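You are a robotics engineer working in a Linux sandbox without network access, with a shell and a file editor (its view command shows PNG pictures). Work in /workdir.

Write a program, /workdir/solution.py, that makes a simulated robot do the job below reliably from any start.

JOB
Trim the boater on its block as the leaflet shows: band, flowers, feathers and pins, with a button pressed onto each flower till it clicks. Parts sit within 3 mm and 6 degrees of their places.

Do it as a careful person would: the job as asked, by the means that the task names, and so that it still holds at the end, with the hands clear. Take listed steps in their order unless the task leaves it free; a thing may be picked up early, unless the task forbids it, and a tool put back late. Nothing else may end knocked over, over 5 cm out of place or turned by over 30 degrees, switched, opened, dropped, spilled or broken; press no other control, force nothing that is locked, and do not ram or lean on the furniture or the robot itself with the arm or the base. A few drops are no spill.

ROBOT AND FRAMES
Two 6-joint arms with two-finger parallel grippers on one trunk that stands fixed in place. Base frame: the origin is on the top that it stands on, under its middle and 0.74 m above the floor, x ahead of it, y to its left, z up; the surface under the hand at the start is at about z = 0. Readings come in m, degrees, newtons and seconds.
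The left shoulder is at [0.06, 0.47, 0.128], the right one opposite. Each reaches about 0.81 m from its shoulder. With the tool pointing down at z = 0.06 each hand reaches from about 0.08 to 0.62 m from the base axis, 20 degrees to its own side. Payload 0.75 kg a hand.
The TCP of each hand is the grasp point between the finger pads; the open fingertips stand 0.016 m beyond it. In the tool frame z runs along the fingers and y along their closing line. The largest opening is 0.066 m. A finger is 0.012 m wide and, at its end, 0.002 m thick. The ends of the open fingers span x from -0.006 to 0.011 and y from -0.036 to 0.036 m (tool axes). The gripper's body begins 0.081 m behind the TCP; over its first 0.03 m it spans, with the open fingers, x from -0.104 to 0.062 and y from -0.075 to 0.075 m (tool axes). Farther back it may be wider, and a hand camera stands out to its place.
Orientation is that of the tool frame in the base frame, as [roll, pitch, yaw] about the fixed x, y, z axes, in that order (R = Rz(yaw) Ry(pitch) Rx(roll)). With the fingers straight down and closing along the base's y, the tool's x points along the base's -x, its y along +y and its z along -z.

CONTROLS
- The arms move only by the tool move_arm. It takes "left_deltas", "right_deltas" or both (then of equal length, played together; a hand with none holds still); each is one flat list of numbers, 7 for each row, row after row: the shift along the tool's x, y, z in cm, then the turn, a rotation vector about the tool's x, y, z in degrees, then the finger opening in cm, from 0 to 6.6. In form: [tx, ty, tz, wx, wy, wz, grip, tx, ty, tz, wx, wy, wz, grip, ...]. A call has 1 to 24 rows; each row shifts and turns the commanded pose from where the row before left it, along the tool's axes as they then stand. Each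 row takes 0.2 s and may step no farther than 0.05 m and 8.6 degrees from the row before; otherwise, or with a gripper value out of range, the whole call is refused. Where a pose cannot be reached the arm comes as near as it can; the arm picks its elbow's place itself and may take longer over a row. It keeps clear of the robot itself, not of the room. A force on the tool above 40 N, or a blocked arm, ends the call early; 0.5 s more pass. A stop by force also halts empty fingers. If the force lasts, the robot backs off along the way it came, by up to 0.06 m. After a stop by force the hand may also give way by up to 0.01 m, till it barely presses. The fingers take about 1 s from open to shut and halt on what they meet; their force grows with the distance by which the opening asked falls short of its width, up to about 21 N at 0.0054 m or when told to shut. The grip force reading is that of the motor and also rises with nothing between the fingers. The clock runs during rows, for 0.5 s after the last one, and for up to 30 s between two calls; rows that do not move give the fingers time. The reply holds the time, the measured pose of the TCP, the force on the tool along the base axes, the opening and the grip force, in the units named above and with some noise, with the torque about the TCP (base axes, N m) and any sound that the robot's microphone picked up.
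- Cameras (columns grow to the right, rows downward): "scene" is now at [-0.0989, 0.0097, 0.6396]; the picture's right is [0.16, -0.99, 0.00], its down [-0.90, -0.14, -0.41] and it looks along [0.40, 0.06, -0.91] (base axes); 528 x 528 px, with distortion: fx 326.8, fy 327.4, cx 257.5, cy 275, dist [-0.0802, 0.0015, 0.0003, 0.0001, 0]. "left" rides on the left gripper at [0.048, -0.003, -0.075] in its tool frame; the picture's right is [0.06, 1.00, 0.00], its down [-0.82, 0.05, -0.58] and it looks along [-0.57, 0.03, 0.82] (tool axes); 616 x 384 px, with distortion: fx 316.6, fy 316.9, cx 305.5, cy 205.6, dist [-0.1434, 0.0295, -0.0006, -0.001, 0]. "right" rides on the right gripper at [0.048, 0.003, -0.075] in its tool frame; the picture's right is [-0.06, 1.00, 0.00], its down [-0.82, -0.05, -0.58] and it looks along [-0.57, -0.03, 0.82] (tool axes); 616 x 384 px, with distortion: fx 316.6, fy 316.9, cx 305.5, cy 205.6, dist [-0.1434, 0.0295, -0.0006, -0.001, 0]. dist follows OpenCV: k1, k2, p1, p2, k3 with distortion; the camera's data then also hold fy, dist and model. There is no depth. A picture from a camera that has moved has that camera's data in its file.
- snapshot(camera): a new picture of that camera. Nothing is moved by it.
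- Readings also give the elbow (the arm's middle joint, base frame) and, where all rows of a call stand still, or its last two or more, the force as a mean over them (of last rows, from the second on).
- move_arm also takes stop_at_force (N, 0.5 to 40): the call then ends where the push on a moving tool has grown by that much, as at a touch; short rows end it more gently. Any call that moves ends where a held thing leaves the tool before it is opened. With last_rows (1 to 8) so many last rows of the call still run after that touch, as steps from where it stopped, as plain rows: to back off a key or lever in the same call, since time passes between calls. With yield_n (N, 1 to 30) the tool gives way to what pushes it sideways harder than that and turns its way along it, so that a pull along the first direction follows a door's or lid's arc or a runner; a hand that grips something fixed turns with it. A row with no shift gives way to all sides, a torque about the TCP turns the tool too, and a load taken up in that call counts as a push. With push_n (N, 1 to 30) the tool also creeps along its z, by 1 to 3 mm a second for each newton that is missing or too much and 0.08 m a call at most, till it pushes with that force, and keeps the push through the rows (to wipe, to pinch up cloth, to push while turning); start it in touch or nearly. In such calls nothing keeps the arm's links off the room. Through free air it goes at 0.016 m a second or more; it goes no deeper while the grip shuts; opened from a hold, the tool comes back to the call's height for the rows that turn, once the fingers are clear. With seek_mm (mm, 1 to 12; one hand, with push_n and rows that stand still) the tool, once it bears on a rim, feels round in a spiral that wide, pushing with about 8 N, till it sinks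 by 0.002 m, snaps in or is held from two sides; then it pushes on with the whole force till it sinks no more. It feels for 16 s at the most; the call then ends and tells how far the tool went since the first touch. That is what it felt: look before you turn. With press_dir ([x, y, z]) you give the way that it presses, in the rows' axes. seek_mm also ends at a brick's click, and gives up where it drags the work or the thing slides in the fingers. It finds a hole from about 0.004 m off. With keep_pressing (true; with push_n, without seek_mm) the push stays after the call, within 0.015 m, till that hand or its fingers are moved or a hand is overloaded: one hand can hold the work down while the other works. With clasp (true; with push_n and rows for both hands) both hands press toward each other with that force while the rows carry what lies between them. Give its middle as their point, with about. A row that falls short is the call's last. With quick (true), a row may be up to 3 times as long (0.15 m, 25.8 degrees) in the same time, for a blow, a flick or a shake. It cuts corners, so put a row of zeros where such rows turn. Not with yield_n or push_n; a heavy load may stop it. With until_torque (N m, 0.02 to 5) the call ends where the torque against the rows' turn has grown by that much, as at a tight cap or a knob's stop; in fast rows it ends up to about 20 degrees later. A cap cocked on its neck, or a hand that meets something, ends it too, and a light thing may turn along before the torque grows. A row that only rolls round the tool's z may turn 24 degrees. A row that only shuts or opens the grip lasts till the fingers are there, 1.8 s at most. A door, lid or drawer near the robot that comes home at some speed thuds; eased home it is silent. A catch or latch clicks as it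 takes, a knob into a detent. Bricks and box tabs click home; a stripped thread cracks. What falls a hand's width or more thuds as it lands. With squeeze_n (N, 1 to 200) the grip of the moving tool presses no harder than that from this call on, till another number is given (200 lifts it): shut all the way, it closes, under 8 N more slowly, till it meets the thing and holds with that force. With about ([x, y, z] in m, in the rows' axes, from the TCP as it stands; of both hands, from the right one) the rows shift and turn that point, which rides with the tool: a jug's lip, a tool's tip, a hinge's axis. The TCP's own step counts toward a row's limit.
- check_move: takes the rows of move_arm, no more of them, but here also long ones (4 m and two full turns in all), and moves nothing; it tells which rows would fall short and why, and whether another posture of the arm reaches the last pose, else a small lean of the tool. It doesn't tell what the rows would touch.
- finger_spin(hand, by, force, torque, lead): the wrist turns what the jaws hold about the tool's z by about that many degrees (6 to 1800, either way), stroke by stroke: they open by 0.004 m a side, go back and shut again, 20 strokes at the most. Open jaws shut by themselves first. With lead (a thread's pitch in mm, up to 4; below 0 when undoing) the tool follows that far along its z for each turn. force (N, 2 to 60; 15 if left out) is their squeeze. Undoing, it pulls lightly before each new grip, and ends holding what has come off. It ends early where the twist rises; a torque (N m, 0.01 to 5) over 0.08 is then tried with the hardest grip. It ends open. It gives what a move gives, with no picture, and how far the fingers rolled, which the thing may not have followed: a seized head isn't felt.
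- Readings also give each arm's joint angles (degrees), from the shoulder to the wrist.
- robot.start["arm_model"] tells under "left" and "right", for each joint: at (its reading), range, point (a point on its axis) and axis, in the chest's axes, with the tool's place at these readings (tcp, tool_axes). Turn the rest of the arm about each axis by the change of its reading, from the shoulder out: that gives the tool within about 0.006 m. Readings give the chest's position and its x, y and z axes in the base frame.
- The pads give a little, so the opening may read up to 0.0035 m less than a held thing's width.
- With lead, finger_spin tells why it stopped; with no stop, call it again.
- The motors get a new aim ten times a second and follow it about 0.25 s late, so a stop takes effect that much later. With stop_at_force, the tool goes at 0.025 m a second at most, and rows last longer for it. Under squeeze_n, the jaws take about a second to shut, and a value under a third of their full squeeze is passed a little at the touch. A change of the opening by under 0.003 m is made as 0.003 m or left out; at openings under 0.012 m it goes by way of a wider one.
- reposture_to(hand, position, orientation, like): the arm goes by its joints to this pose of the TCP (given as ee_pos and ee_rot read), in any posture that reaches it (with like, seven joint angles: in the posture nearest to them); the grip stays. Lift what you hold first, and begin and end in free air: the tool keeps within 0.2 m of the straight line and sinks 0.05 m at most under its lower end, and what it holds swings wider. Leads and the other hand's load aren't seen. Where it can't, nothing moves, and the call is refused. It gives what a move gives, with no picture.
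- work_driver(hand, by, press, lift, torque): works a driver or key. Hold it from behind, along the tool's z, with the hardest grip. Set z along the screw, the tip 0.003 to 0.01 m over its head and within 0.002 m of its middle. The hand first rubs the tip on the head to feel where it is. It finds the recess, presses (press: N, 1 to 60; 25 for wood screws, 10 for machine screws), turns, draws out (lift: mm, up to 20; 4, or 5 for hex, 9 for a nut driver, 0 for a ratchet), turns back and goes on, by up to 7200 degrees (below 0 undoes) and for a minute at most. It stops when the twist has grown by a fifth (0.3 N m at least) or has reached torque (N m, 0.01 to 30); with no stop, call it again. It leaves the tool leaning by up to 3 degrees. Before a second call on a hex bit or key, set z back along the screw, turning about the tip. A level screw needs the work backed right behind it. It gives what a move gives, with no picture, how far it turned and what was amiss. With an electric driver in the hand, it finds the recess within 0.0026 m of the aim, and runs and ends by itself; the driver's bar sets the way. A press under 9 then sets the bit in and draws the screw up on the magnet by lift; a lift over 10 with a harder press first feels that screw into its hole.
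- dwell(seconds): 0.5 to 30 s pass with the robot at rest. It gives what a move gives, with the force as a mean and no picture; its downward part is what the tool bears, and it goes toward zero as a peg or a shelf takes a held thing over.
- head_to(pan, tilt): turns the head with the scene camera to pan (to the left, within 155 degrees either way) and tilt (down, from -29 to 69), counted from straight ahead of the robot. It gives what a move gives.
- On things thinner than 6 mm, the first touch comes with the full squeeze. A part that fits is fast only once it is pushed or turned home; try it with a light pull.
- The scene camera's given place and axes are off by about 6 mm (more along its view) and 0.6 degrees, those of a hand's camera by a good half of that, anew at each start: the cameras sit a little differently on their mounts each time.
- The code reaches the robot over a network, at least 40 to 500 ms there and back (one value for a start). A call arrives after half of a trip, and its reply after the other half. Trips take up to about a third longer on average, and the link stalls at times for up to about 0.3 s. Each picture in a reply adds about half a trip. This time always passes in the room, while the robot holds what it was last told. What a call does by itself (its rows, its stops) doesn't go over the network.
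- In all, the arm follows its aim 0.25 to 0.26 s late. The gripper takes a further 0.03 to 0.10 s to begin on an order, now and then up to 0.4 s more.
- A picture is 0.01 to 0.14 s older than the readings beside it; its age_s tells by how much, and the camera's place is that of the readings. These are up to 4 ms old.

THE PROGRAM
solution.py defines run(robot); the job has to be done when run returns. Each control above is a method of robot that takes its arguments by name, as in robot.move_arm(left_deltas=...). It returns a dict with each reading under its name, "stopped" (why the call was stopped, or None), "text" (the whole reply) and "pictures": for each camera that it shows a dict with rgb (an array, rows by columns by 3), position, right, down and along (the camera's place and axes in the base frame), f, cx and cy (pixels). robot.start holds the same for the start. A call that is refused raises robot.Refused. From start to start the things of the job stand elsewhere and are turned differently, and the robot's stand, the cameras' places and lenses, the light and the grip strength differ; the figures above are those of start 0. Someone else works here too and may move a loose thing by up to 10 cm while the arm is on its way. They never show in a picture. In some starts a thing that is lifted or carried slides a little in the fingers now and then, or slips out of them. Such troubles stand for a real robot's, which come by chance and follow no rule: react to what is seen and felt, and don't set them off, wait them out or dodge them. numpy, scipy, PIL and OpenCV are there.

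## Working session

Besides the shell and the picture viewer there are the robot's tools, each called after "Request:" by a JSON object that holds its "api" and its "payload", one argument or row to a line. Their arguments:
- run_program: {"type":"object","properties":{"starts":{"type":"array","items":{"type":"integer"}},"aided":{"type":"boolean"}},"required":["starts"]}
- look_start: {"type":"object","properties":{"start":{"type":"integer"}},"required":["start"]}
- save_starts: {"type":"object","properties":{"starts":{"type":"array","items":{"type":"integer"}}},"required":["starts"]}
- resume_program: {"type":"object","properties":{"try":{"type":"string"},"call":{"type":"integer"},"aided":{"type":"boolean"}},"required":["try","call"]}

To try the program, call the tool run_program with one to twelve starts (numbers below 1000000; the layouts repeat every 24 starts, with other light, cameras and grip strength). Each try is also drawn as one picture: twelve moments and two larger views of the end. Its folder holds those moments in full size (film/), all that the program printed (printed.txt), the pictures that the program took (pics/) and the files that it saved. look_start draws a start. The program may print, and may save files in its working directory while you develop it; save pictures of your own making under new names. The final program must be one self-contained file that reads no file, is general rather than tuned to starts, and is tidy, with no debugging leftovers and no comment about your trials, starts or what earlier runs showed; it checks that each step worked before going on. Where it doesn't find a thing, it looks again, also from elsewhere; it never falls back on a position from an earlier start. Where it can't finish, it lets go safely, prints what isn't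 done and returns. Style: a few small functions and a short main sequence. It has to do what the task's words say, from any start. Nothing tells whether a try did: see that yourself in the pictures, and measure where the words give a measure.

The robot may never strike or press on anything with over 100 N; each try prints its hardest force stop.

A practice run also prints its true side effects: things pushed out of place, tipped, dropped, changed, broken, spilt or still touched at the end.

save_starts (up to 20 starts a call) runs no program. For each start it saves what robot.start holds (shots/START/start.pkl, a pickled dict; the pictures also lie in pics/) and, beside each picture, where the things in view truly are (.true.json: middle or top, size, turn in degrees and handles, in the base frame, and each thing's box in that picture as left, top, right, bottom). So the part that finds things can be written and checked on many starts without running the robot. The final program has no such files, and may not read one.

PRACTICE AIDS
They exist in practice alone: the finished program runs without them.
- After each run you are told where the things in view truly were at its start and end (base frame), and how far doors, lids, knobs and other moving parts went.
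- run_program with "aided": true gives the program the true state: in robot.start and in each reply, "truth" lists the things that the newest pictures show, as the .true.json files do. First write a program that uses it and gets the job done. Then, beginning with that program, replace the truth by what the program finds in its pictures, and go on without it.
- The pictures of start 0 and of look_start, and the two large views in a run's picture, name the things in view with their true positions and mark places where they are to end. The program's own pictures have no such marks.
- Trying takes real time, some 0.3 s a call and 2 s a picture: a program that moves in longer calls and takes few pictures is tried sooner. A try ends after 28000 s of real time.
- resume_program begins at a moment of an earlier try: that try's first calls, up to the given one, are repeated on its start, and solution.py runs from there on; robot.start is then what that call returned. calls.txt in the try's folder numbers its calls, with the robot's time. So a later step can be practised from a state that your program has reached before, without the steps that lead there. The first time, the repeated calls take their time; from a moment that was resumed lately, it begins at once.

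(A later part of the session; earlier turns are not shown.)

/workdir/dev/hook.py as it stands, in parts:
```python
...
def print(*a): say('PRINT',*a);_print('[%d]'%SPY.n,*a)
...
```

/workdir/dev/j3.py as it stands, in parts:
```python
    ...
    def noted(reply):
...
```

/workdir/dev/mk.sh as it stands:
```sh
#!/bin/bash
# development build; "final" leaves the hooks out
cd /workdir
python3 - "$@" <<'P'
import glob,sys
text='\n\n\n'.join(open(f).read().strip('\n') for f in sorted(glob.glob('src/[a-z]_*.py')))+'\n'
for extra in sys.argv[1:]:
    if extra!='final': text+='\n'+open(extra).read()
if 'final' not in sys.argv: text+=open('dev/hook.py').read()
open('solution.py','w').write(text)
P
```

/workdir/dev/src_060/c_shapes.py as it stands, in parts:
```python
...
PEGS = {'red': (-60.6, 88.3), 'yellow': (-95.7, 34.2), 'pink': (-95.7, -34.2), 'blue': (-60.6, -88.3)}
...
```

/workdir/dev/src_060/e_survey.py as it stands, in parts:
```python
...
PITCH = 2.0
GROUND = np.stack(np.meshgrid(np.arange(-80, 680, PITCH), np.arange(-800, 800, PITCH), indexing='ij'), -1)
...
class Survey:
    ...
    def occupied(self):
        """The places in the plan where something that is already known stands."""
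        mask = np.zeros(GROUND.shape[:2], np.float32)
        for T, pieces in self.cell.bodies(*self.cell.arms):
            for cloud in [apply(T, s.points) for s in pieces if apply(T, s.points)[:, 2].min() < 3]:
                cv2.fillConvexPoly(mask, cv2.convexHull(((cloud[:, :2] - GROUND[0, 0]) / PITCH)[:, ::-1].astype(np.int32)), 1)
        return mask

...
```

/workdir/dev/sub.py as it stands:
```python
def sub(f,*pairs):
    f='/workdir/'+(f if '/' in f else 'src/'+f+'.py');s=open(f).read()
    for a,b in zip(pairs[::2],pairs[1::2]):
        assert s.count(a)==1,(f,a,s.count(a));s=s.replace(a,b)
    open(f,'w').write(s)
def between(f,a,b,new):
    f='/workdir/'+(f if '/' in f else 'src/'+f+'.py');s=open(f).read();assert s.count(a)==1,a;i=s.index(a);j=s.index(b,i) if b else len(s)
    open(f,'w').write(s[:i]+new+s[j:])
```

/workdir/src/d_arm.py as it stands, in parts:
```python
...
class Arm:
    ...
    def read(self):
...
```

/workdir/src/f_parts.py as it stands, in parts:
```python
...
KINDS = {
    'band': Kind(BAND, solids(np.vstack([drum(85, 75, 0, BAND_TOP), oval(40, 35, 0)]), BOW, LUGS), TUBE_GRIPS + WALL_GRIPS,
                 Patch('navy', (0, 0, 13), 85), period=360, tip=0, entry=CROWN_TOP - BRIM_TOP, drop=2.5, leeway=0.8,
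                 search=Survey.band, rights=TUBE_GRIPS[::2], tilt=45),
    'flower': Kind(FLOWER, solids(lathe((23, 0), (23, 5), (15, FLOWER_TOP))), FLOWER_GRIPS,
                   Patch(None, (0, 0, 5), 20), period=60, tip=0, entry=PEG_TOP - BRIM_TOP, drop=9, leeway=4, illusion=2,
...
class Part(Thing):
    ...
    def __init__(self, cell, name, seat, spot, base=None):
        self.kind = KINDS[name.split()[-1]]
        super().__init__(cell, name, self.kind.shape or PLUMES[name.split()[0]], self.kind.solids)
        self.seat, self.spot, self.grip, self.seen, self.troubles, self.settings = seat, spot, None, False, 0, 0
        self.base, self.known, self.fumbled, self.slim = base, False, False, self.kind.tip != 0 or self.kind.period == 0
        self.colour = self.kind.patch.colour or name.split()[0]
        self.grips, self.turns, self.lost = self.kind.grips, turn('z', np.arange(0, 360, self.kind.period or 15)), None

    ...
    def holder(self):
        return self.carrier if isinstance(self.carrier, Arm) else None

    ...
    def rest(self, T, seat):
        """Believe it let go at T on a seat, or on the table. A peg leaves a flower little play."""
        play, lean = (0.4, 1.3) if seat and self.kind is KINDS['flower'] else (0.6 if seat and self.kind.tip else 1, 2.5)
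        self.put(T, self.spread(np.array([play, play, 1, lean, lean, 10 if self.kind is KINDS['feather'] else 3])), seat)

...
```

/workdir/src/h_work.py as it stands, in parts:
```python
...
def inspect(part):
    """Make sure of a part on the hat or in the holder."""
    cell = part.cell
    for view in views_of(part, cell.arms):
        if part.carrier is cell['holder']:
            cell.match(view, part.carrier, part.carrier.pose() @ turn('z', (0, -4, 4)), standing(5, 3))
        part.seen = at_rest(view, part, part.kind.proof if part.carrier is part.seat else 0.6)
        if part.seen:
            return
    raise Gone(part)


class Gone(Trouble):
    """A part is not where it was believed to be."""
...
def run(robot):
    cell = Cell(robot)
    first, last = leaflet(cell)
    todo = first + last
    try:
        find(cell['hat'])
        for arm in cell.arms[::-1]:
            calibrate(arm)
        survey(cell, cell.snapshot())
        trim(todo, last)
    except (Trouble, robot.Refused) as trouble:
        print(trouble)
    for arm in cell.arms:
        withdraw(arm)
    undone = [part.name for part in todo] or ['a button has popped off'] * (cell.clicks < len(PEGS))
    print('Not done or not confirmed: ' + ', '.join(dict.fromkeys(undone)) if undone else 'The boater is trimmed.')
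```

```bash
cd /workdir && cat dev/rec.py | head -60
```

```text
def support(views, part, T, tilting):
    """Fit a part to all the views from the pose T; return how well they bear that out, and the pose."""
    part.put(T, (3, 3, 3, tilting, tilting, 10))
    shares, counts = [], []
    for view in views + views[:1]:
        part.belief.loosen(part.name, (1, 1, 1, 0, 0, 0))
        shares.append(part.cell.see(view, part, 0.4))
        counts.append(len(edges_at(view, part, part.pose()).points) * (shares[-1] > 0))
    share = np.dot(shares[1:], counts[1:]) / (sum(counts[1:]) + 1)
    return (share - 0.5) * sum(counts[1:]) ** 0.5 * (1 if tilting > 1 else 1.15), share, part.pose()

def recognise(views, part):
    rng, trials = np.random.default_rng(0), []
    for k, view in enumerate(views):
        part.forget()
        point = Survey(part.cell, view).stray(part)
        view.point=point
        if point is not None:
            tilts = np.degrees(np.arccos(rng.uniform(*np.cos(np.radians(part.kind.tilts))[::-1], 300)))
            anyhow = turn('z', rng.uniform(0, 360, 300)) @ turn('y', tilts) @ turn('z', rng.uniform(0, 360, 300))
            level = turn('z', np.arange(0, part.kind.period or 1, 6))
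            rough = likely_poses(view, part, point, anyhow)[:10]
            finer = [shift(*-place(T)) @ T @ from_step(np.r_[0, 0, 0, rng.normal(0, 8, 3)]) for T in rough * 12]
            guesses = [(T, 12) for T in rough[:4] + likely_poses(view, part, point, np.array(finer))[:4]]
            guesses += [(T, 0.1) for T in likely_poses(view, part, point, level)[:2]]
            trials += [support(views[k:] + views[:k], part, *guess) for guess in guesses]
    _, share, T = max(trials, key=lambda trial: trial[0], default=(0, 0, np.eye(4)))
    part.put(T, (2, 2, 2, 4, 4, 4))
    return share
```

```bash
cd /workdir && cp -r src dev/src_065 && python3 - <<'E'
exec(open('dev/sub.py').read())
sub('h_work','''    """Make sure of a part on the hat or in the holder."""
''','''    """Make sure of a part on the hat or in the holder. Once the buttons are on, a flower that does
    not show cannot be set anew, so it is only noted."""
''','''        if part.seen:
            return
    raise Gone(part)
''','''        part.unsure = not part.seen
        if part.seen:
            return
    if part.kind is not KINDS['flower'] or cell.clicks < len(PEGS):
        raise Gone(part)
    part.rest(part.spot, part.seat)
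    part.seen = True
''','''    undone = [part.name for part in todo] or ['a button has popped off'] * (cell.clicks < len(PEGS))
''','''    undone = [part.name for part in first + last if part in todo or part in last and part.unsure]
    undone += ['a button has popped off'] * (not todo and cell.clicks < len(PEGS))
''')
sub('f_parts','''        self.seat, self.spot, self.grip, self.seen, self.troubles, self.settings = seat, spot, None, False, 0, 0
        self.base, self.known, self.fumbled, self.slim = base, False, False, self.kind.tip != 0 or self.kind.period == 0
''','''        self.seat, self.spot, self.base, self.grip, self.troubles, self.settings = seat, spot, base, None, 0, 0
        self.seen = self.known = self.fumbled = self.unsure = False
        self.slim = self.kind.tip != 0 or self.kind.period == 0
''')
sub('e_survey','''                cv2.fillConvexPoly(mask, cv2.convexHull(((cloud[:, :2] - GROUND[0, 0]) / PITCH)[:, ::-1].astype(np.int32)), 1)
''','''                cells = (cloud[:, :2] - GROUND[0, 0]) / PITCH
                cv2.fillConvexPoly(mask, cv2.convexHull(cells[:, ::-1].astype(np.int32)), 1)
''')
E
diff -r src dev/src_065; dev/mk.sh final; python3 -c "import solution; print('ok')"; grep -n "def run" -A28 dev/hook.py | head -70
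```

```text
diff -r src/e_survey.py dev/src_065/e_survey.py
64,65c64
<                 cells = (cloud[:, :2] - GROUND[0, 0]) / PITCH
<                 cv2.fillConvexPoly(mask, cv2.convexHull(cells[:, ::-1].astype(np.int32)), 1)
---
>                 cv2.fillConvexPoly(mask, cv2.convexHull(((cloud[:, :2] - GROUND[0, 0]) / PITCH)[:, ::-1].astype(np.int32)), 1)
diff -r src/f_parts.py dev/src_065/f_parts.py
90,92c90,91
<         self.seat, self.spot, self.base, self.grip, self.troubles, self.settings = seat, spot, base, None, 0, 0
<         self.seen = self.known = self.fumbled = self.unsure = False
<         self.slim = self.kind.tip != 0 or self.kind.period == 0
---
>         self.seat, self.spot, self.grip, self.seen, self.troubles, self.settings = seat, spot, None, False, 0, 0
>         self.base, self.known, self.fumbled, self.slim = base, False, False, self.kind.tip != 0 or self.kind.period == 0
diff -r src/h_work.py dev/src_065/h_work.py
214,215c214
<     """Make sure of a part on the hat or in the holder. Once the buttons are on, a flower that does
<     not show cannot be set anew, so it is only noted."""
---
>     """Make sure of a part on the hat or in the holder."""
221d219
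<         part.unsure = not part.seen
224,227c222
<     if part.kind is not KINDS['flower'] or cell.clicks < len(PEGS):
<         raise Gone(part)
<     part.rest(part.spot, part.seat)
<     part.seen = True
---
>     raise Gone(part)
546,547c541
<     undone = [part.name for part in first + last if part in todo or part in last and part.unsure]
<     undone += ['a button has popped off'] * (not todo and cell.clicks < len(PEGS))
---
>     undone = [part.name for part in todo] or ['a button has popped off'] * (cell.clicks < len(PEGS))
ok
88:def run(robot):
89-    global SPY;SPY=spy=Spy(robot);t0=_time.process_time()
90-    try:
91-        _run(spy)
92-        if spy.truth: CELL.snapshot();judge()
93-    except Exception: print(traceback.format_exc()[-1200:])
94-    print('calls',spy.n,'pictures',len(SHOTS),'time',spy.last['time'],'cpu %.0f'%(_time.process_time()-t0),'MB',__import__('resource').getrusage(0).ru_maxrss//1024)
95-    pickle.dump(dict(log=spy.log,shots=SHOTS,start={k:v for k,v in robot.start.items() if k!='pictures'}),open('dump.pk','wb'));open('log.txt','w').write('\n'.join(LOG)+'\n')
```

Request:
{"api": "run_program", "payload": {
  "starts": [600,601,602,603,604,605,606,607,608,609,610,611],
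  "aided": false
}}

```text
start 600: the program ran to its end; ended at 1358 s after 643 calls; force stops 0; side effects: none; picture: runs/070_start600/film.png
truly, at the start (base frame, m): navy hat band middle [0.162, 0.279, 0.013], turned -178.0 degrees; green feather middle [0.352, 0.391, 0.07], turned -83.0 degrees; pearl hat pin middle [0.362, 0.292, 0.038], turned -83.0 degrees; purple feather middle [0.358, 0.341, 0.07], turned -83.0 degrees; pearl hat pin middle [0.368, 0.242, 0.038], turned -83.0 degrees; red felt flower middle [0.157, -0.089, 0.006], turned -156.0 degrees; yellow felt flower middle [0.096, 0.114, 0.006], turned -107.0 degrees; pink felt flower middle [0.046, -0.182, 0.006], turned -106.0 degrees; blue felt flower middle [0.196, -0.249, 0.006], turned 85.0 degrees; gilt press button middle [0.227, -0.194, 0.007], turned 107.0 degrees; gilt press button middle [0.267, -0.234, 0.007], turned -24.0 degrees; gilt press button middle [0.379, -0.23, 0.007], turned 63.0 degrees; gilt press button middle [0.291, -0.19, 0.007], turned 103.0 degrees; plain boater middle [0.292, 0.02, 0.055], turned -90.0 degrees; leaflet middle [0.526, 0.31, 0.133], turned 90.0 degrees; feather holder middle [0.359, 0.316, 0.014], turned -83.0 degrees
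truly, at the end (base frame, m): navy hat band middle [0.293, 0.016, 0.038], turned -90.0 degrees; green feather middle [0.274, -0.073, 0.093], turned 2.0 degrees; pearl hat pin middle [0.311, 0.115, 0.061], turned -106.0 degrees; purple feather middle [0.312, -0.073, 0.093], turned -1.0 degrees; pearl hat pin middle [0.274, 0.114, 0.061], turned -76.0 degrees; red felt flower middle [0.23, 0.108, 0.031], turned 152.0 degrees; yellow felt flower middle [0.196, 0.053, 0.031], turned -89.0 degrees; pink felt flower middle [0.197, -0.016, 0.031], turned -149.0 degrees; blue felt flower middle [0.232, -0.07, 0.031], turned -89.0 degrees; gilt press button middle [0.196, 0.053, 0.044], turned 165.0 degrees; gilt press button middle [0.233, -0.07, 0.044], turned 51.0 degrees; gilt press button middle [0.197, -0.016, 0.044], turned 49.0 degrees; gilt press button middle [0.231, 0.108, 0.044], turned 136.0 degrees; long brim piece middle [0.29, -0.47, 0.012], turned 0.0 degrees; short brim piece middle [0.29, -0.55, 0.012], turned 90.0 degrees; short brim piece middle [0.29, -0.39, 0.012], turned 90.0 degrees
The boater is trimmed.

start 601: the program ran to its end; ended at 1388 s after 630 calls; force stops 0; side effects: none; picture: runs/070_start601/film.png
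truly, at the start (base frame, m): navy hat band middle [0.148, 0.227, 0.013], turned 2.0 degrees; green feather middle [0.37, 0.34, 0.07], turned -89.0 degrees; pearl hat pin middle [0.369, 0.24, 0.038], turned -89.0 degrees; purple feather middle [0.37, 0.29, 0.07], turned -89.0 degrees; pearl hat pin middle [0.37, 0.19, 0.038], turned -89.0 degrees; red felt flower middle [0.105, -0.049, 0.006], turned -14.0 degrees; yellow felt flower middle [0.055, -0.249, 0.006], turned 1.0 degrees; pink felt flower middle [0.393, -0.163, 0.006], turned -178.0 degrees; blue felt flower middle [0.3, -0.285, 0.006], turned -97.0 degrees; gilt press button middle [0.301, -0.21, 0.007], turned 34.0 degrees; gilt press button middle [0.239, -0.276, 0.007], turned -28.0 degrees; gilt press button middle [0.206, -0.223, 0.007], turned 82.0 degrees; gilt press button middle [0.046, -0.162, 0.007], turned 157.0 degrees; leaflet middle [0.532, -0.215, 0.133], turned -90.0 degrees; plain boater middle [0.292, -0.03, 0.055], turned -90.0 degrees; feather holder middle [0.369, 0.265, 0.014], turned -89.0 degrees
truly, at the end (base frame, m): navy hat band middle [0.293, -0.034, 0.038], turned -89.0 degrees; green feather middle [0.275, -0.123, 0.093], turned 2.0 degrees; pearl hat pin middle [0.31, 0.065, 0.061], turned -103.0 degrees; purple feather middle [0.313, -0.123, 0.093], turned 2.0 degrees; pearl hat pin middle [0.273, 0.064, 0.061], turned -94.0 degrees; red felt flower middle [0.229, 0.057, 0.031], turned 31.0 degrees; yellow felt flower middle [0.196, 0.002, 0.031], turned 31.0 degrees; pink felt flower middle [0.196, -0.067, 0.031], turned -89.0 degrees; blue felt flower middle [0.233, -0.12, 0.031], turned -29.0 degrees; gilt press button middle [0.196, 0.002, 0.044], turned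 -24.0 degrees; gilt press button middle [0.233, -0.121, 0.044], turned 50.0 degrees; gilt press button middle [0.23, 0.057, 0.044], turned 169.0 degrees; gilt press button middle [0.197, -0.067, 0.044], turned 161.0 degrees; long brim piece middle [0.29, -0.52, 0.012], turned 0.0 degrees; short brim piece middle [0.29, -0.44, 0.012], turned 90.0 degrees; short brim piece middle [0.29, -0.6, 0.012], turned 90.0 degrees
The boater is trimmed.

start 602: the program ran to its end; ended at 1855 s after 774 calls; force stops 0; side effects: none; picture: runs/070_start602/film.png
truly, at the start (base frame, m): navy hat band middle [0.177, 0.261, 0.013], turned 152.0 degrees; green feather middle [0.371, 0.372, 0.07], turned -90.0 degrees; pearl hat pin middle [0.369, 0.272, 0.038], turned -90.0 degrees; purple feather middle [0.371, 0.322, 0.07], turned -90.0 degrees; pearl hat pin middle [0.369, 0.222, 0.038], turned -90.0 degrees; red felt flower middle [0.392, -0.208, 0.006], turned 31.0 degrees; yellow felt flower middle [0.112, -0.025, 0.006], turned 85.0 degrees; pink felt flower middle [0.358, -0.319, 0.006], turned 143.0 degrees; blue felt flower middle [0.128, -0.324, 0.006], turned -169.0 degrees; gilt press button middle [0.169, -0.073, 0.007], turned -86.0 degrees; gilt press button middle [0.406, -0.385, 0.007], turned -164.0 degrees; gilt press button middle [0.218, -0.248, 0.007], turned -99.0 degrees; gilt press button middle [0.283, -0.32, 0.007], turned 110.0 degrees; plain boater middle [0.292, -0.03, 0.055], turned -90.0 degrees; feather holder middle [0.369, 0.297, 0.014], turned -90.0 degrees; leaflet middle [0.545, -0.244, 0.133], turned -88.0 degrees
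truly, at the end (base frame, m): navy hat band middle [0.291, -0.033, 0.038], turned -90.0 degrees; green feather middle [0.272, -0.121, 0.093], turned -1.0 degrees; pearl hat pin middle [0.31, 0.066, 0.061], turned -107.0 degrees; purple feather middle [0.311, -0.122, 0.093], turned 1.0 degrees; pearl hat pin middle [0.271, 0.065, 0.061], turned -93.0 degrees; red felt flower middle [0.231, 0.059, 0.031], turned 89.0 degrees; yellow felt flower middle [0.196, 0.005, 0.031], turned 90.0 degrees; pink felt flower middle [0.195, -0.064, 0.031], turned -87.0 degrees; blue felt flower middle [0.231, -0.119, 0.031], turned 30.0 degrees; gilt press button middle [0.196, -0.064, 0.044], turned -26.0 degrees; gilt press button middle [0.231, -0.118, 0.044], turned -42.0 degrees; gilt press button middle [0.231, 0.059, 0.044], turned -25.0 degrees; gilt press button middle [0.196, 0.005, 0.044], turned -158.0 degrees; long brim piece middle [0.29, -0.52, 0.012], turned 0.0 degrees; short brim piece middle [0.29, -0.44, 0.012], turned 90.0 degrees; short brim piece middle [0.29, -0.6, 0.012], turned 90.0 degrees
the blue flower is not where it was; trying again
The boater is trimmed.

start 603: the program ran to its end; ended at 1526 s after 682 calls; force stops 0; side effects: none; picture: runs/070_start603/film.png
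truly, at the start (base frame, m): navy hat band middle [0.192, 0.245, 0.013], turned 81.0 degrees; green feather middle [0.384, 0.338, 0.07], turned -92.0 degrees; pearl hat pin middle [0.379, 0.238, 0.038], turned -92.0 degrees; purple feather middle [0.382, 0.288, 0.07], turned -92.0 degrees; pearl hat pin middle [0.377, 0.188, 0.038], turned -92.0 degrees; red felt flower middle [0.328, -0.312, 0.006], turned 146.0 degrees; yellow felt flower middle [0.051, -0.249, 0.006], turned -162.0 degrees; pink felt flower middle [0.12, 0.034, 0.006], turned -136.0 degrees; blue felt flower middle [0.077, -0.097, 0.006], turned -48.0 degrees; gilt press button middle [0.409, -0.228, 0.007], turned -104.0 degrees; gilt press button middle [0.243, -0.33, 0.007], turned -52.0 degrees; gilt press button middle [0.13, -0.199, 0.007], turned 108.0 degrees; gilt press button middle [0.323, -0.224, 0.007], turned 115.0 degrees; plain boater middle [0.292, -0.03, 0.055], turned -90.0 degrees; feather holder middle [0.38, 0.263, 0.014], turned -92.0 degrees; leaflet middle [0.552, -0.249, 0.133], turned -91.0 degrees
truly, at the end (base frame, m): navy hat band middle [0.292, -0.033, 0.038], turned -90.0 degrees; green feather middle [0.274, -0.122, 0.093], turned 0.0 degrees; pearl hat pin middle [0.31, 0.066, 0.061], turned -119.0 degrees; purple feather middle [0.311, -0.122, 0.093], turned 0.0 degrees; pearl hat pin middle [0.272, 0.065, 0.061], turned -105.0 degrees; red felt flower middle [0.228, 0.057, 0.031], turned -89.0 degrees; yellow felt flower middle [0.194, 0.001, 0.031], turned 152.0 degrees; pink felt flower middle [0.196, -0.067, 0.031], turned 152.0 degrees; blue felt flower middle [0.233, -0.121, 0.031], turned -84.0 degrees; gilt press button middle [0.197, -0.067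, 0.044], turned -14.0 degrees; gilt press button middle [0.234, -0.12, 0.044], turned 16.0 degrees; gilt press button middle [0.228, 0.057, 0.044], turned 66.0 degrees; gilt press button middle [0.194, 0.001, 0.044], turned 148.0 degrees; long brim piece middle [0.29, -0.52, 0.012], turned 0.0 degrees; short brim piece middle [0.29, -0.44, 0.012], turned 90.0 degrees; short brim piece middle [0.29, -0.6, 0.012], turned 90.0 degrees
The boater is trimmed.

start 604: the program ran to its end; ended at 2101 s after 995 calls; force stops 2, the hardest at 41 N; side effects: none; picture: runs/070_start604/film.png
truly, at the start (base frame, m): navy hat band middle [0.267, 0.457, 0.013], turned -96.0 degrees; green feather middle [0.432, 0.48, 0.07], turned -97.0 degrees; pearl hat pin middle [0.419, 0.38, 0.038], turned -97.0 degrees; purple feather middle [0.426, 0.43, 0.07], turned -97.0 degrees; pearl hat pin middle [0.413, 0.331, 0.038], turned -97.0 degrees; red felt flower middle [0.244, -0.065, 0.006], turned -100.0 degrees; yellow felt flower middle [0.45, -0.211, 0.006], turned 55.0 degrees; pink felt flower middle [0.152, 0.139, 0.006], turned -103.0 degrees; blue felt flower middle [0.345, -0.08, 0.006], turned 159.0 degrees; gilt press button middle [0.417, -0.134, 0.007], turned 50.0 degrees; gilt press button middle [0.466, -0.035, 0.007], turned 17.0 degrees; gilt press button middle [0.342, -0.167, 0.007], turned 67.0 degrees; gilt press button middle [0.283, -0.165, 0.007], turned -9.0 degrees; plain boater middle [0.342, 0.12, 0.055], turned -90.0 degrees; feather holder middle [0.422, 0.405, 0.014], turned -97.0 degrees; leaflet middle [0.576, 0.41, 0.133], turned 90.0 degrees
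truly, at the end (base frame, m): navy hat band middle [0.343, 0.114, 0.038], turned -89.0 degrees; green feather middle [0.326, 0.025, 0.093], turned 1.0 degrees; pearl hat pin middle [0.359, 0.213, 0.061], turned -116.0 degrees; purple feather middle [0.363, 0.026, 0.093], turned 1.0 degrees; pearl hat pin middle [0.321, 0.212, 0.061], turned -115.0 degrees; red felt flower middle [0.281, 0.207, 0.031], turned -28.0 degrees; yellow felt flower middle [0.246, 0.152, 0.031], turned 90.0 degrees; pink felt flower middle [0.248, 0.084, 0.031], turned -30.0 degrees; blue felt flower middle [0.284, 0.03, 0.031], turned -88.0 degrees; gilt press button middle [0.246, 0.152, 0.044], turned 165.0 degrees; gilt press button middle [0.28, 0.207, 0.044], turned 98.0 degrees; gilt press button middle [0.247, 0.084, 0.044], turned 44.0 degrees; gilt press button middle [0.283, 0.03, 0.044], turned -39.0 degrees; long brim piece middle [0.34, -0.53, 0.012], turned 0.0 degrees; short brim piece middle [0.34, -0.45, 0.012], turned 90.0 degrees; long brim piece middle [0.34, -0.37, 0.012], turned 0.0 degrees
the left arm was stopped: stopped in row 3 (left hand): the force on the tool passed its limit at 40 N (the readings are from after the stop); the commanded pose is now the measured one; trying again
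the yellow flower is not where it was; trying again
the left arm was stopped: stopped in row 3 (left hand): the held thing left the tool; the commanded pose is now the measured one; trying again
the left arm was stopped: stopped in row 5 (left hand): the force on the tool passed its limit at 41 N (the readings are from after the stop); the commanded pose is now the measured one; trying again
The boater is trimmed.

start 605: the program ran to its end; ended at 1392 s after 719 calls; force stops 0; side effects: none; picture: runs/070_start605/film.png
truly, at the start (base frame, m): navy hat band middle [0.146, 0.231, 0.013], turned 163.0 degrees; green feather middle [0.365, 0.338, 0.07], turned -92.0 degrees; pearl hat pin middle [0.361, 0.238, 0.038], turned -92.0 degrees; purple feather middle [0.364, 0.288, 0.07], turned -92.0 degrees; pearl hat pin middle [0.359, 0.188, 0.038], turned -92.0 degrees; red felt flower middle [0.076, -0.186, 0.006], turned 145.0 degrees; yellow felt flower middle [0.27, -0.364, 0.006], turned 85.0 degrees; pink felt flower middle [0.316, -0.256, 0.006], turned 61.0 degrees; blue felt flower middle [0.122, -0.349, 0.006], turned 109.0 degrees; gilt press button middle [0.197, -0.212, 0.007], turned -17.0 degrees; gilt press button middle [0.394, -0.231, 0.007], turned -145.0 degrees; gilt press button middle [0.242, -0.205, 0.007], turned 99.0 degrees; gilt press button middle [0.151, -0.205, 0.007], turned -12.0 degrees; plain boater middle [0.292, -0.03, 0.055], turned -90.0 degrees; feather holder middle [0.361, 0.263, 0.014], turned -92.0 degrees; leaflet middle [0.526, 0.26, 0.133], turned 90.0 degrees
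truly, at the end (base frame, m): navy hat band middle [0.293, -0.034, 0.038], turned -89.0 degrees; green feather middle [0.275, -0.123, 0.093], turned 0.0 degrees; pearl hat pin middle [0.31, 0.064, 0.061], turned -102.0 degrees; purple feather middle [0.313, -0.123, 0.093], turned 2.0 degrees; pearl hat pin middle [0.272, 0.064, 0.061], turned -74.0 degrees; red felt flower middle [0.23, 0.058, 0.031], turned -149.0 degrees; yellow felt flower middle [0.196, 0.002, 0.031], turned 150.0 degrees; pink felt flower middle [0.197, -0.066, 0.031], turned 149.0 degrees; blue felt flower middle [0.233, -0.12, 0.031], turned -89.0 degrees; gilt press button middle [0.23, 0.057, 0.044], turned 59.0 degrees; gilt press button middle [0.233, -0.12, 0.044], turned -52.0 degrees; gilt press button middle [0.196, 0.002, 0.044], turned -156.0 degrees; gilt press button middle [0.197, -0.067, 0.044], turned 37.0 degrees; long brim piece middle [0.29, -0.52, 0.012], turned 0.0 degrees; short brim piece middle [0.29, -0.44, 0.012], turned 90.0 degrees; short brim piece middle [0.29, -0.6, 0.012], turned 90.0 degrees
The boater is trimmed.

start 606: the program ran to its end; ended at 1404 s after 741 calls; force stops 0; side effects: none; picture: runs/070_start606/film.png
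truly, at the start (base frame, m): navy hat band middle [0.154, 0.247, 0.013], turned -105.0 degrees; green feather middle [0.423, 0.39, 0.07], turned -104.0 degrees; pearl hat pin middle [0.398, 0.293, 0.038], turned -104.0 degrees; purple feather middle [0.412, 0.341, 0.07], turned -104.0 degrees; pearl hat pin middle [0.386, 0.244, 0.038], turned -104.0 degrees; red felt flower middle [0.191, -0.293, 0.006], turned 3.0 degrees; yellow felt flower middle [0.349, -0.273, 0.006], turned -50.0 degrees; pink felt flower middle [0.178, 0.005, 0.006], turned -106.0 degrees; blue felt flower middle [0.414, -0.166, 0.006], turned -84.0 degrees; gilt press button middle [0.153, -0.139, 0.007], turned -160.0 degrees; gilt press button middle [0.453, -0.389, 0.007], turned -32.0 degrees; gilt press button middle [0.279, -0.21, 0.007], turned -179.0 degrees; gilt press button middle [0.365, -0.373, 0.007], turned 104.0 degrees; plain boater middle [0.342, -0.03, 0.055], turned -90.0 degrees; feather holder middle [0.404, 0.317, 0.014], turned -104.0 degrees; leaflet middle [0.576, 0.26, 0.133], turned 90.0 degrees
truly, at the end (base frame, m): navy hat band middle [0.343, -0.034, 0.038], turned -89.0 degrees; green feather middle [0.325, -0.123, 0.093], turned 3.0 degrees; pearl hat pin middle [0.361, 0.065, 0.061], turned -105.0 degrees; purple feather middle [0.363, -0.121, 0.093], turned 2.0 degrees; pearl hat pin middle [0.323, 0.065, 0.061], turned -78.0 degrees; red felt flower middle [0.28, 0.057, 0.031], turned -89.0 degrees; yellow felt flower middle [0.246, 0.001, 0.031], turned -29.0 degrees; pink felt flower middle [0.247, -0.067, 0.031], turned -30.0 degrees; blue felt flower middle [0.284, -0.12, 0.031], turned 151.0 degrees; gilt press button middle [0.247, -0.067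, 0.044], turned 155.0 degrees; gilt press button middle [0.246, 0.002, 0.044], turned 15.0 degrees; gilt press button middle [0.283, -0.12, 0.044], turned -117.0 degrees; gilt press button middle [0.28, 0.057, 0.044], turned 105.0 degrees; long brim piece middle [0.34, -0.52, 0.012], turned 0.0 degrees; short brim piece middle [0.34, -0.44, 0.012], turned 90.0 degrees; short brim piece middle [0.34, -0.6, 0.012], turned 90.0 degrees
the right arm was stopped: stopped in row 8 (right hand): the held thing left the tool; the commanded pose is now the measured one; trying again
The boater is trimmed.

start 607: the program ran to its end; ended at 1425 s after 739 calls; force stops 0; side effects: none; picture: runs/070_start607/film.png
truly, at the start (base frame, m): navy hat band middle [0.212, 0.291, 0.013], turned 95.0 degrees; green feather middle [0.39, 0.434, 0.07], turned -86.0 degrees; pearl hat pin middle [0.396, 0.334, 0.038], turned -86.0 degrees; purple feather middle [0.394, 0.384, 0.07], turned -86.0 degrees; pearl hat pin middle [0.399, 0.284, 0.038], turned -86.0 degrees; red felt flower middle [0.09, -0.207, 0.006], turned -154.0 degrees; yellow felt flower middle [0.395, -0.247, 0.006], turned 3.0 degrees; pink felt flower middle [0.172, -0.228, 0.006], turned -72.0 degrees; blue felt flower middle [0.13, 0.015, 0.006], turned -39.0 degrees; gilt press button middle [0.458, -0.218, 0.007], turned -130.0 degrees; gilt press button middle [0.12, -0.098, 0.007], turned 81.0 degrees; gilt press button middle [0.457, -0.354, 0.007], turned -103.0 degrees; gilt press button middle [0.159, -0.064, 0.007], turned -108.0 degrees; plain boater middle [0.342, 0.02, 0.055], turned -90.0 degrees; leaflet middle [0.601, -0.141, 0.133], turned -89.0 degrees;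 feather holder middle [0.394, 0.359, 0.014], turned -86.0 degrees
truly, at the end (base frame, m): navy hat band middle [0.342, 0.015, 0.038], turned -90.0 degrees; green feather middle [0.323, -0.074, 0.093], turned -1.0 degrees; pearl hat pin middle [0.361, 0.114, 0.061], turned -118.0 degrees; purple feather middle [0.362, -0.073, 0.093], turned 1.0 degrees; pearl hat pin middle [0.323, 0.114, 0.061], turned -100.0 degrees; red felt flower middle [0.281, 0.108, 0.031], turned -149.0 degrees; yellow felt flower middle [0.246, 0.054, 0.031], turned 89.0 degrees; pink felt flower middle [0.246, -0.014, 0.031], turned -31.0 degrees; blue felt flower middle [0.282, -0.069, 0.031], turned -90.0 degrees; gilt press button middle [0.281, 0.109, 0.044], turned -56.0 degrees; gilt press button middle [0.246, -0.014, 0.044], turned 157.0 degrees; gilt press button middle [0.281, -0.069, 0.044], turned -87.0 degrees; gilt press button middle [0.246, 0.054, 0.044], turned -123.0 degrees; long brim piece middle [0.34, -0.47, 0.012], turned 0.0 degrees; short brim piece middle [0.34, -0.55, 0.012], turned 90.0 degrees; short brim piece middle [0.34, -0.39, 0.012], turned 90.0 degrees
The boater is trimmed.

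start 608: the program ran to its end; ended at 1471 s after 774 calls; force stops 0; side effects: none; picture: runs/070_start608/film.png
truly, at the start (base frame, m): navy hat band middle [0.234, 0.303, 0.013], turned -178.0 degrees; green feather middle [0.435, 0.479, 0.07], turned -91.0 degrees; pearl hat pin middle [0.432, 0.379, 0.038], turned -91.0 degrees; purple feather middle [0.434, 0.429, 0.07], turned -91.0 degrees; pearl hat pin middle [0.431, 0.329, 0.038], turned -91.0 degrees; red felt flower middle [0.151, 0.044, 0.006], turned -128.0 degrees; yellow felt flower middle [0.116, -0.21, 0.006], turned 134.0 degrees; pink felt flower middle [0.194, -0.261, 0.006], turned 4.0 degrees; blue felt flower middle [0.107, -0.095, 0.006], turned -87.0 degrees; gilt press button middle [0.466, -0.246, 0.007], turned -162.0 degrees; gilt press button middle [0.245, -0.133, 0.007], turned -64.0 degrees; gilt press button middle [0.375, -0.089, 0.007], turned -58.0 degrees; gilt press button middle [0.293, -0.145, 0.007], turned 130.0 degrees; plain boater middle [0.342, 0.07, 0.055], turned -90.0 degrees; leaflet middle [0.592, -0.115, 0.133], turned -90.0 degrees; short brim piece middle [0.34, -0.34, 0.012], turned 90.0 degrees
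truly, at the end (base frame, m): navy hat band middle [0.342, 0.065, 0.038], turned -90.0 degrees; green feather middle [0.323, -0.023, 0.093], turned 0.0 degrees; pearl hat pin middle [0.36, 0.164, 0.061], turned -76.0 degrees; purple feather middle [0.361, -0.024, 0.093], turned 4.0 degrees; pearl hat pin middle [0.322, 0.163, 0.061], turned -89.0 degrees; red felt flower middle [0.281, 0.158, 0.031], turned -30.0 degrees; yellow felt flower middle [0.246, 0.104, 0.031], turned -152.0 degrees; pink felt flower middle [0.246, 0.035, 0.031], turned -30.0 degrees; blue felt flower middle [0.282, -0.019, 0.031], turned -90.0 degrees; gilt press button middle [0.282, -0.019, 0.044], turned -165.0 degrees; gilt press button middle [0.246, 0.104, 0.044], turned -110.0 degrees; gilt press button middle [0.281, 0.158, 0.044], turned -13.0 degrees; gilt press button middle [0.246, 0.035, 0.044], turned -125.0 degrees; short brim piece middle [0.34, -0.5, 0.012], turned 90.0 degrees; long brim piece middle [0.34, -0.42, 0.012], turned 0.0 degrees; long brim piece middle [0.34, -0.58, 0.012], turned 0.0 degrees
The boater is trimmed.

start 609: the program ran to its end; ended at 1392 s after 737 calls; force stops 0; side effects: none; picture: runs/070_start609/film.png
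truly, at the start (base frame, m): navy hat band middle [0.197, 0.276, 0.013], turned 138.0 degrees; green feather middle [0.375, 0.366, 0.07], turned -69.0 degrees; pearl hat pin middle [0.41, 0.272, 0.038], turned -69.0 degrees; purple feather middle [0.393, 0.319, 0.07], turned -69.0 degrees; pearl hat pin middle [0.428, 0.226, 0.038], turned -69.0 degrees; red felt flower middle [0.214, -0.352, 0.006], turned 145.0 degrees; yellow felt flower middle [0.386, -0.289, 0.006], turned -163.0 degrees; pink felt flower middle [0.299, -0.239, 0.006], turned 135.0 degrees; blue felt flower middle [0.248, -0.15, 0.006], turned -70.0 degrees; gilt press button middle [0.421, -0.349, 0.007], turned 7.0 degrees; gilt press button middle [0.1, -0.175, 0.007], turned -59.0 degrees; gilt press button middle [0.129, -0.335, 0.007], turned 10.0 degrees; gilt press button middle [0.285, -0.354, 0.007], turned 25.0 degrees; plain boater middle [0.342, -0.03, 0.055], turned -90.0 degrees; leaflet middle [0.584, -0.182, 0.133], turned -90.0 degrees; short brim piece middle [0.34, -0.44, 0.012], turned 90.0 degrees
truly, at the end (base frame, m): navy hat band middle [0.342, -0.034, 0.038], turned -90.0 degrees; green feather middle [0.323, -0.123, 0.093], turned 1.0 degrees; pearl hat pin middle [0.361, 0.065, 0.061], turned -90.0 degrees; purple feather middle [0.361, -0.123, 0.093], turned 0.0 degrees; pearl hat pin middle [0.323, 0.065, 0.061], turned -25.0 degrees; red felt flower middle [0.28, 0.059, 0.031], turned 90.0 degrees; yellow felt flower middle [0.245, 0.004, 0.031], turned -149.0 degrees; pink felt flower middle [0.246, -0.065, 0.031], turned -149.0 degrees; blue felt flower middle [0.282, -0.118, 0.031], turned 93.0 degrees; gilt press button middle [0.281, 0.059, 0.044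], turned -158.0 degrees; gilt press button middle [0.282, -0.118, 0.044], turned -30.0 degrees; gilt press button middle [0.246, -0.064, 0.044], turned 133.0 degrees; gilt press button middle [0.246, 0.004, 0.044], turned 147.0 degrees; long brim piece middle [0.34, -0.52, 0.012], turned 0.0 degrees; short brim piece middle [0.34, -0.44, 0.012], turned 90.0 degrees; short brim piece middle [0.34, -0.6, 0.012], turned 90.0 degrees
the red flower is not where it was; trying again
The boater is trimmed.

start 610: the program ran to its end; ended at 1519 s after 756 calls; force stops 0; side effects: none; picture: runs/070_start610/film.png
truly, at the start (base frame, m): navy hat band middle [0.308, 0.282, 0.013], turned 93.0 degrees; green feather middle [0.432, 0.385, 0.07], turned -90.0 degrees; pearl hat pin middle [0.43, 0.285, 0.038], turned -90.0 degrees; purple feather middle [0.432, 0.335, 0.07], turned -90.0 degrees; pearl hat pin middle [0.43, 0.235, 0.038], turned -90.0 degrees; red felt flower middle [0.167, -0.116, 0.006], turned 0.0 degrees; yellow felt flower middle [0.199, -0.275, 0.006], turned -161.0 degrees; pink felt flower middle [0.431, -0.189, 0.006], turned 13.0 degrees; blue felt flower middle [0.404, -0.279, 0.006], turned -47.0 degrees; gilt press button middle [0.248, -0.213, 0.007], turned 77.0 degrees; gilt press button middle [0.41, -0.126, 0.007], turned -71.0 degrees; gilt press button middle [0.296, -0.25, 0.007], turned 126.0 degrees; gilt press button middle [0.066, -0.047, 0.007], turned -31.0 degrees; plain boater middle [0.342, 0.02, 0.055], turned -90.0 degrees; feather holder middle [0.43, 0.31, 0.014], turned -90.0 degrees; leaflet middle [0.597, -0.131, 0.133], turned -89.0 degrees
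truly, at the end (base frame, m): navy hat band middle [0.342, 0.016, 0.038], turned -93.0 degrees; green feather middle [0.318, -0.072, 0.093], turned -2.0 degrees; pearl hat pin middle [0.365, 0.113, 0.061], turned -79.0 degrees; purple feather middle [0.356, -0.074, 0.093], turned 1.0 degrees; pearl hat pin middle [0.327, 0.115, 0.061], turned -94.0 degrees; red felt flower middle [0.312, 0.14, 0.031], turned 57.0 degrees; yellow felt flower middle [0.247, 0.058, 0.031], turned -92.0 degrees; pink felt flower middle [0.244, -0.011, 0.031], turned -32.0 degrees; blue felt flower middle [0.278, -0.067, 0.031], turned -32.0 degrees; gilt press button middle [0.278, -0.067, 0.044], turned 91.0 degrees; gilt press button middle [0.244, -0.011, 0.044], turned -13.0 degrees; gilt press button middle [0.247, 0.057, 0.044], turned -131.0 degrees; gilt press button middle [0.284, 0.11, 0.044], turned 5.0 degrees; long brim piece middle [0.34, -0.47, 0.012], turned 0.0 degrees; short brim piece middle [0.34, -0.55, 0.012], turned 90.0 degrees; short brim piece middle [0.34, -0.39, 0.012], turned 90.0 degrees
Not done or not confirmed: red flower

start 611: the program ran to its end; ended at 1641 s after 774 calls; force stops 0; side effects: none; picture: runs/070_start611/film.png
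truly, at the start (base frame, m): navy hat band middle [0.102, 0.274, 0.013], turned -138.0 degrees; green feather middle [0.377, 0.338, 0.07], turned -89.0 degrees; pearl hat pin middle [0.377, 0.238, 0.038], turned -89.0 degrees; purple feather middle [0.378, 0.288, 0.07], turned -89.0 degrees; pearl hat pin middle [0.377, 0.188, 0.038], turned -89.0 degrees; red felt flower middle [0.145, -0.322, 0.006], turned 37.0 degrees; yellow felt flower middle [0.195, -0.182, 0.006], turned -157.0 degrees; pink felt flower middle [0.327, -0.263, 0.006], turned -76.0 degrees; blue felt flower middle [0.344, -0.346, 0.006], turned 23.0 degrees; gilt press button middle [0.318, -0.169, 0.007], turned 140.0 degrees; gilt press button middle [0.413, -0.305, 0.007], turned -137.0 degrees; gilt press button middle [0.408, -0.252, 0.007], turned 12.0 degrees; gilt press button middle [0.406, -0.421, 0.007], turned -116.0 degrees; plain boater middle [0.292, -0.03, 0.055], turned -90.0 degrees; leaflet middle [0.548, -0.206, 0.133], turned -91.0 degrees; feather holder middle [0.376, 0.263, 0.014], turned -89.0 degrees
truly, at the end (base frame, m): navy hat band middle [0.293, -0.036, 0.038], turned -88.0 degrees; green feather middle [0.278, -0.125, 0.093], turned 1.0 degrees; pearl hat pin middle [0.308, 0.063, 0.061], turned -105.0 degrees; purple feather middle [0.315, -0.124, 0.093], turned 3.0 degrees; pearl hat pin middle [0.271, 0.062, 0.061], turned -105.0 degrees; red felt flower middle [0.228, 0.056, 0.031], turned 92.0 degrees; yellow felt flower middle [0.195, 0.0, 0.031], turned -147.0 degrees; pink felt flower middle [0.197, -0.069, 0.031], turned 32.0 degrees; blue felt flower middle [0.235, -0.122, 0.031], turned 93.0 degrees; gilt press button middle [0.235, -0.121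, 0.044], turned 22.0 degrees; gilt press button middle [0.228, 0.056, 0.044], turned -60.0 degrees; gilt press button middle [0.198, -0.069, 0.044], turned 121.0 degrees; gilt press button middle [0.195, 0.0, 0.044], turned -21.0 degrees; long brim piece middle [0.29, -0.52, 0.012], turned 0.0 degrees; short brim piece middle [0.29, -0.44, 0.012], turned 90.0 degrees; short brim piece middle [0.29, -0.6, 0.012], turned 90.0 degrees
the red flower's button is not where it was; trying again
The boater is trimmed.
```

```bash
cd /workdir && ls runs/070_start610/pics | grep png | tr '\n' ' ' | cut -c1-1800; grep -v "move_arm\|snapshot" runs/070_start610/calls.txt | head
```

```text
000_left.png 000_right.png 000_scene.png 005_scene.png 009_right.png 012_right.png 015_right.png 020_left.png 023_left.png 026_left.png 029_scene.png 032_left.png 034_left.png 046_left.png 054_left.png 060_left.png 064_left.png 075_left.png 080_left.png 083_left.png 089_left.png 094_left.png 097_left.png 107_left.png 112_left.png 117_left.png 121_left.png 125_left.png 130_left.png 134_right.png 136_right.png 146_right.png 150_right.png 155_right.png 161_right.png 166_right.png 170_right.png 175_right.png 177_right.png 187_right.png 191_right.png 197_right.png 200_right.png 205_right.png 210_right.png 214_right.png 217_right.png 225_right.png 227_right.png 232_right.png 235_right.png 240_right.png 245_right.png 249_right.png 255_left.png 257_left.png 266_left.png 270_left.png 275_left.png 280_left.png 284_left.png 286_left.png 291_left.png 298_left.png 302_left.png 304_left.png 307_left.png 310_left.png 314_left.png 320_left.png 323_left.png 335_left.png 339_right.png 341_right.png 350_right.png 354_right.png 357_right.png 361_right.png 365_right.png 371_right.png 379_left.png 389_left.png 394_right.png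 397_right.png 406_right.png 410_right.png 414_right.png 418_right.png 423_right.png 428_right.png 431_right.png 444_right.png 446_right.png 448_right.png 455_right.png 457_right.png 462_right.png 464_right.png 466_right.png 475_right.png 477_right.png 482_right.png 485_right.png 489_right.png 491_right.png 494_right.png 498_right.png 502_right.png 507_right.png 510_right.png 525_right.png 530_left.png 532_left.png 534_left.png 536_left.png 538_left.png 541_left.png 543_left.png 545_left.png 554_left.png 564_left.png 566_left.png 571_left.png 573_left.png 583_left.png 587_left.png 591_left.png 596_left.png 601_left.png 607_left.png 609_left.png 611_left.png 613_left.png 62
3 11.1 s head_to
```

View /workdir/runs/070_start610/film.png

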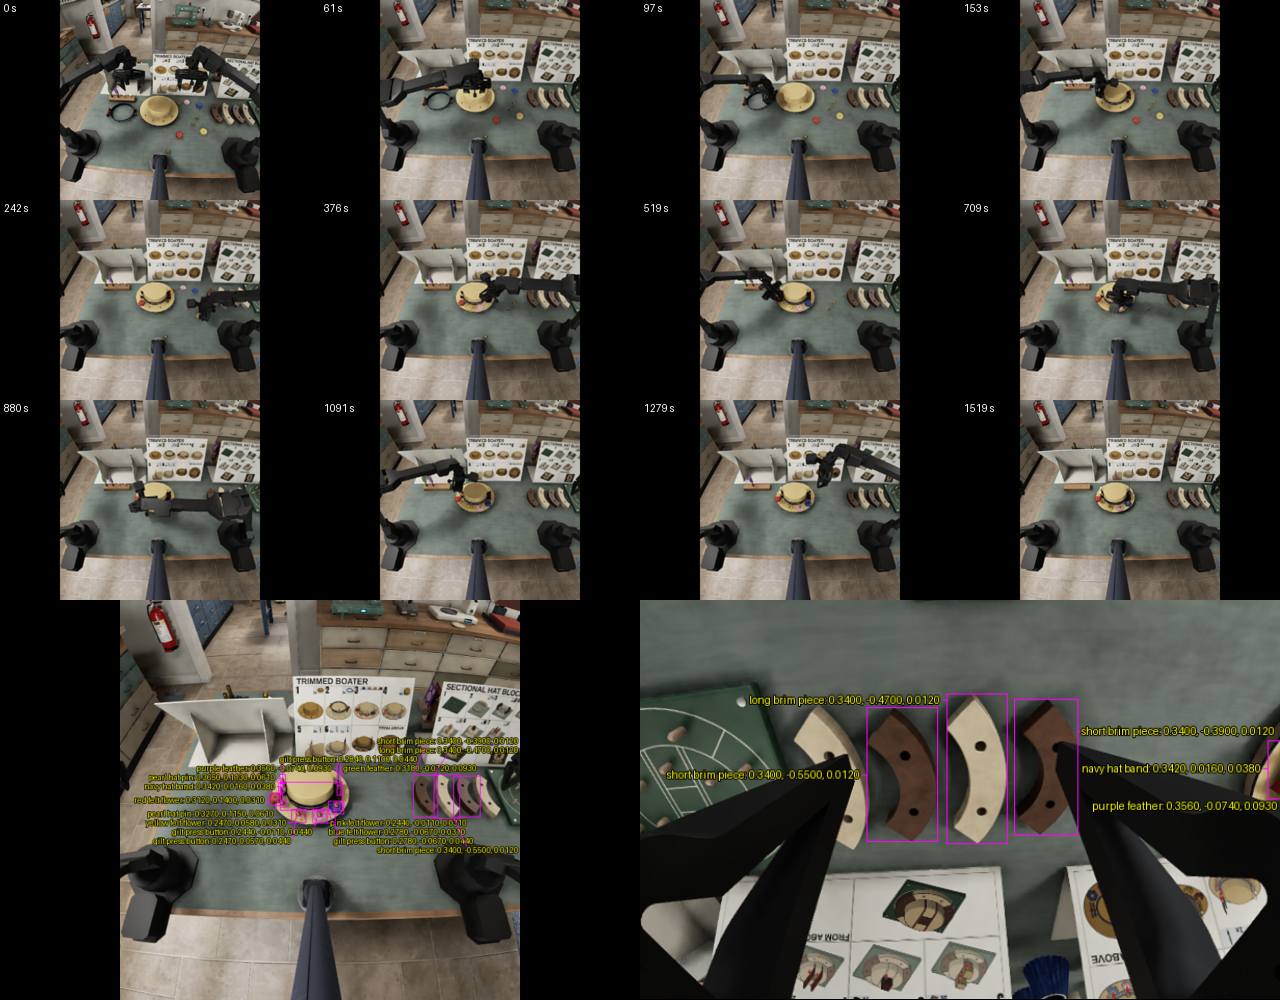

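```bash
cd /workdir && python3 - <<'E'
import cv2,numpy as np
names='249_right 270_left 275_left 280_left 284_left 286_left 291_left 298_left 302_left 304_left 307_left 310_left 314_left 320_left 323_left 335_left'.split()
ims=[]
for n in names:
    im=cv2.imread(f'runs/070_start610/pics/{n}.png')[0:280,90:530].copy();cv2.putText(im,n,(3,14),0,.5,(0,255,255),1);ims.append(im)
cv2.imwrite('pics/a.png',np.vstack([np.hstack(ims[i:i+4]) for i in range(0,16,4)]))
E
```

```text
(no output)
```

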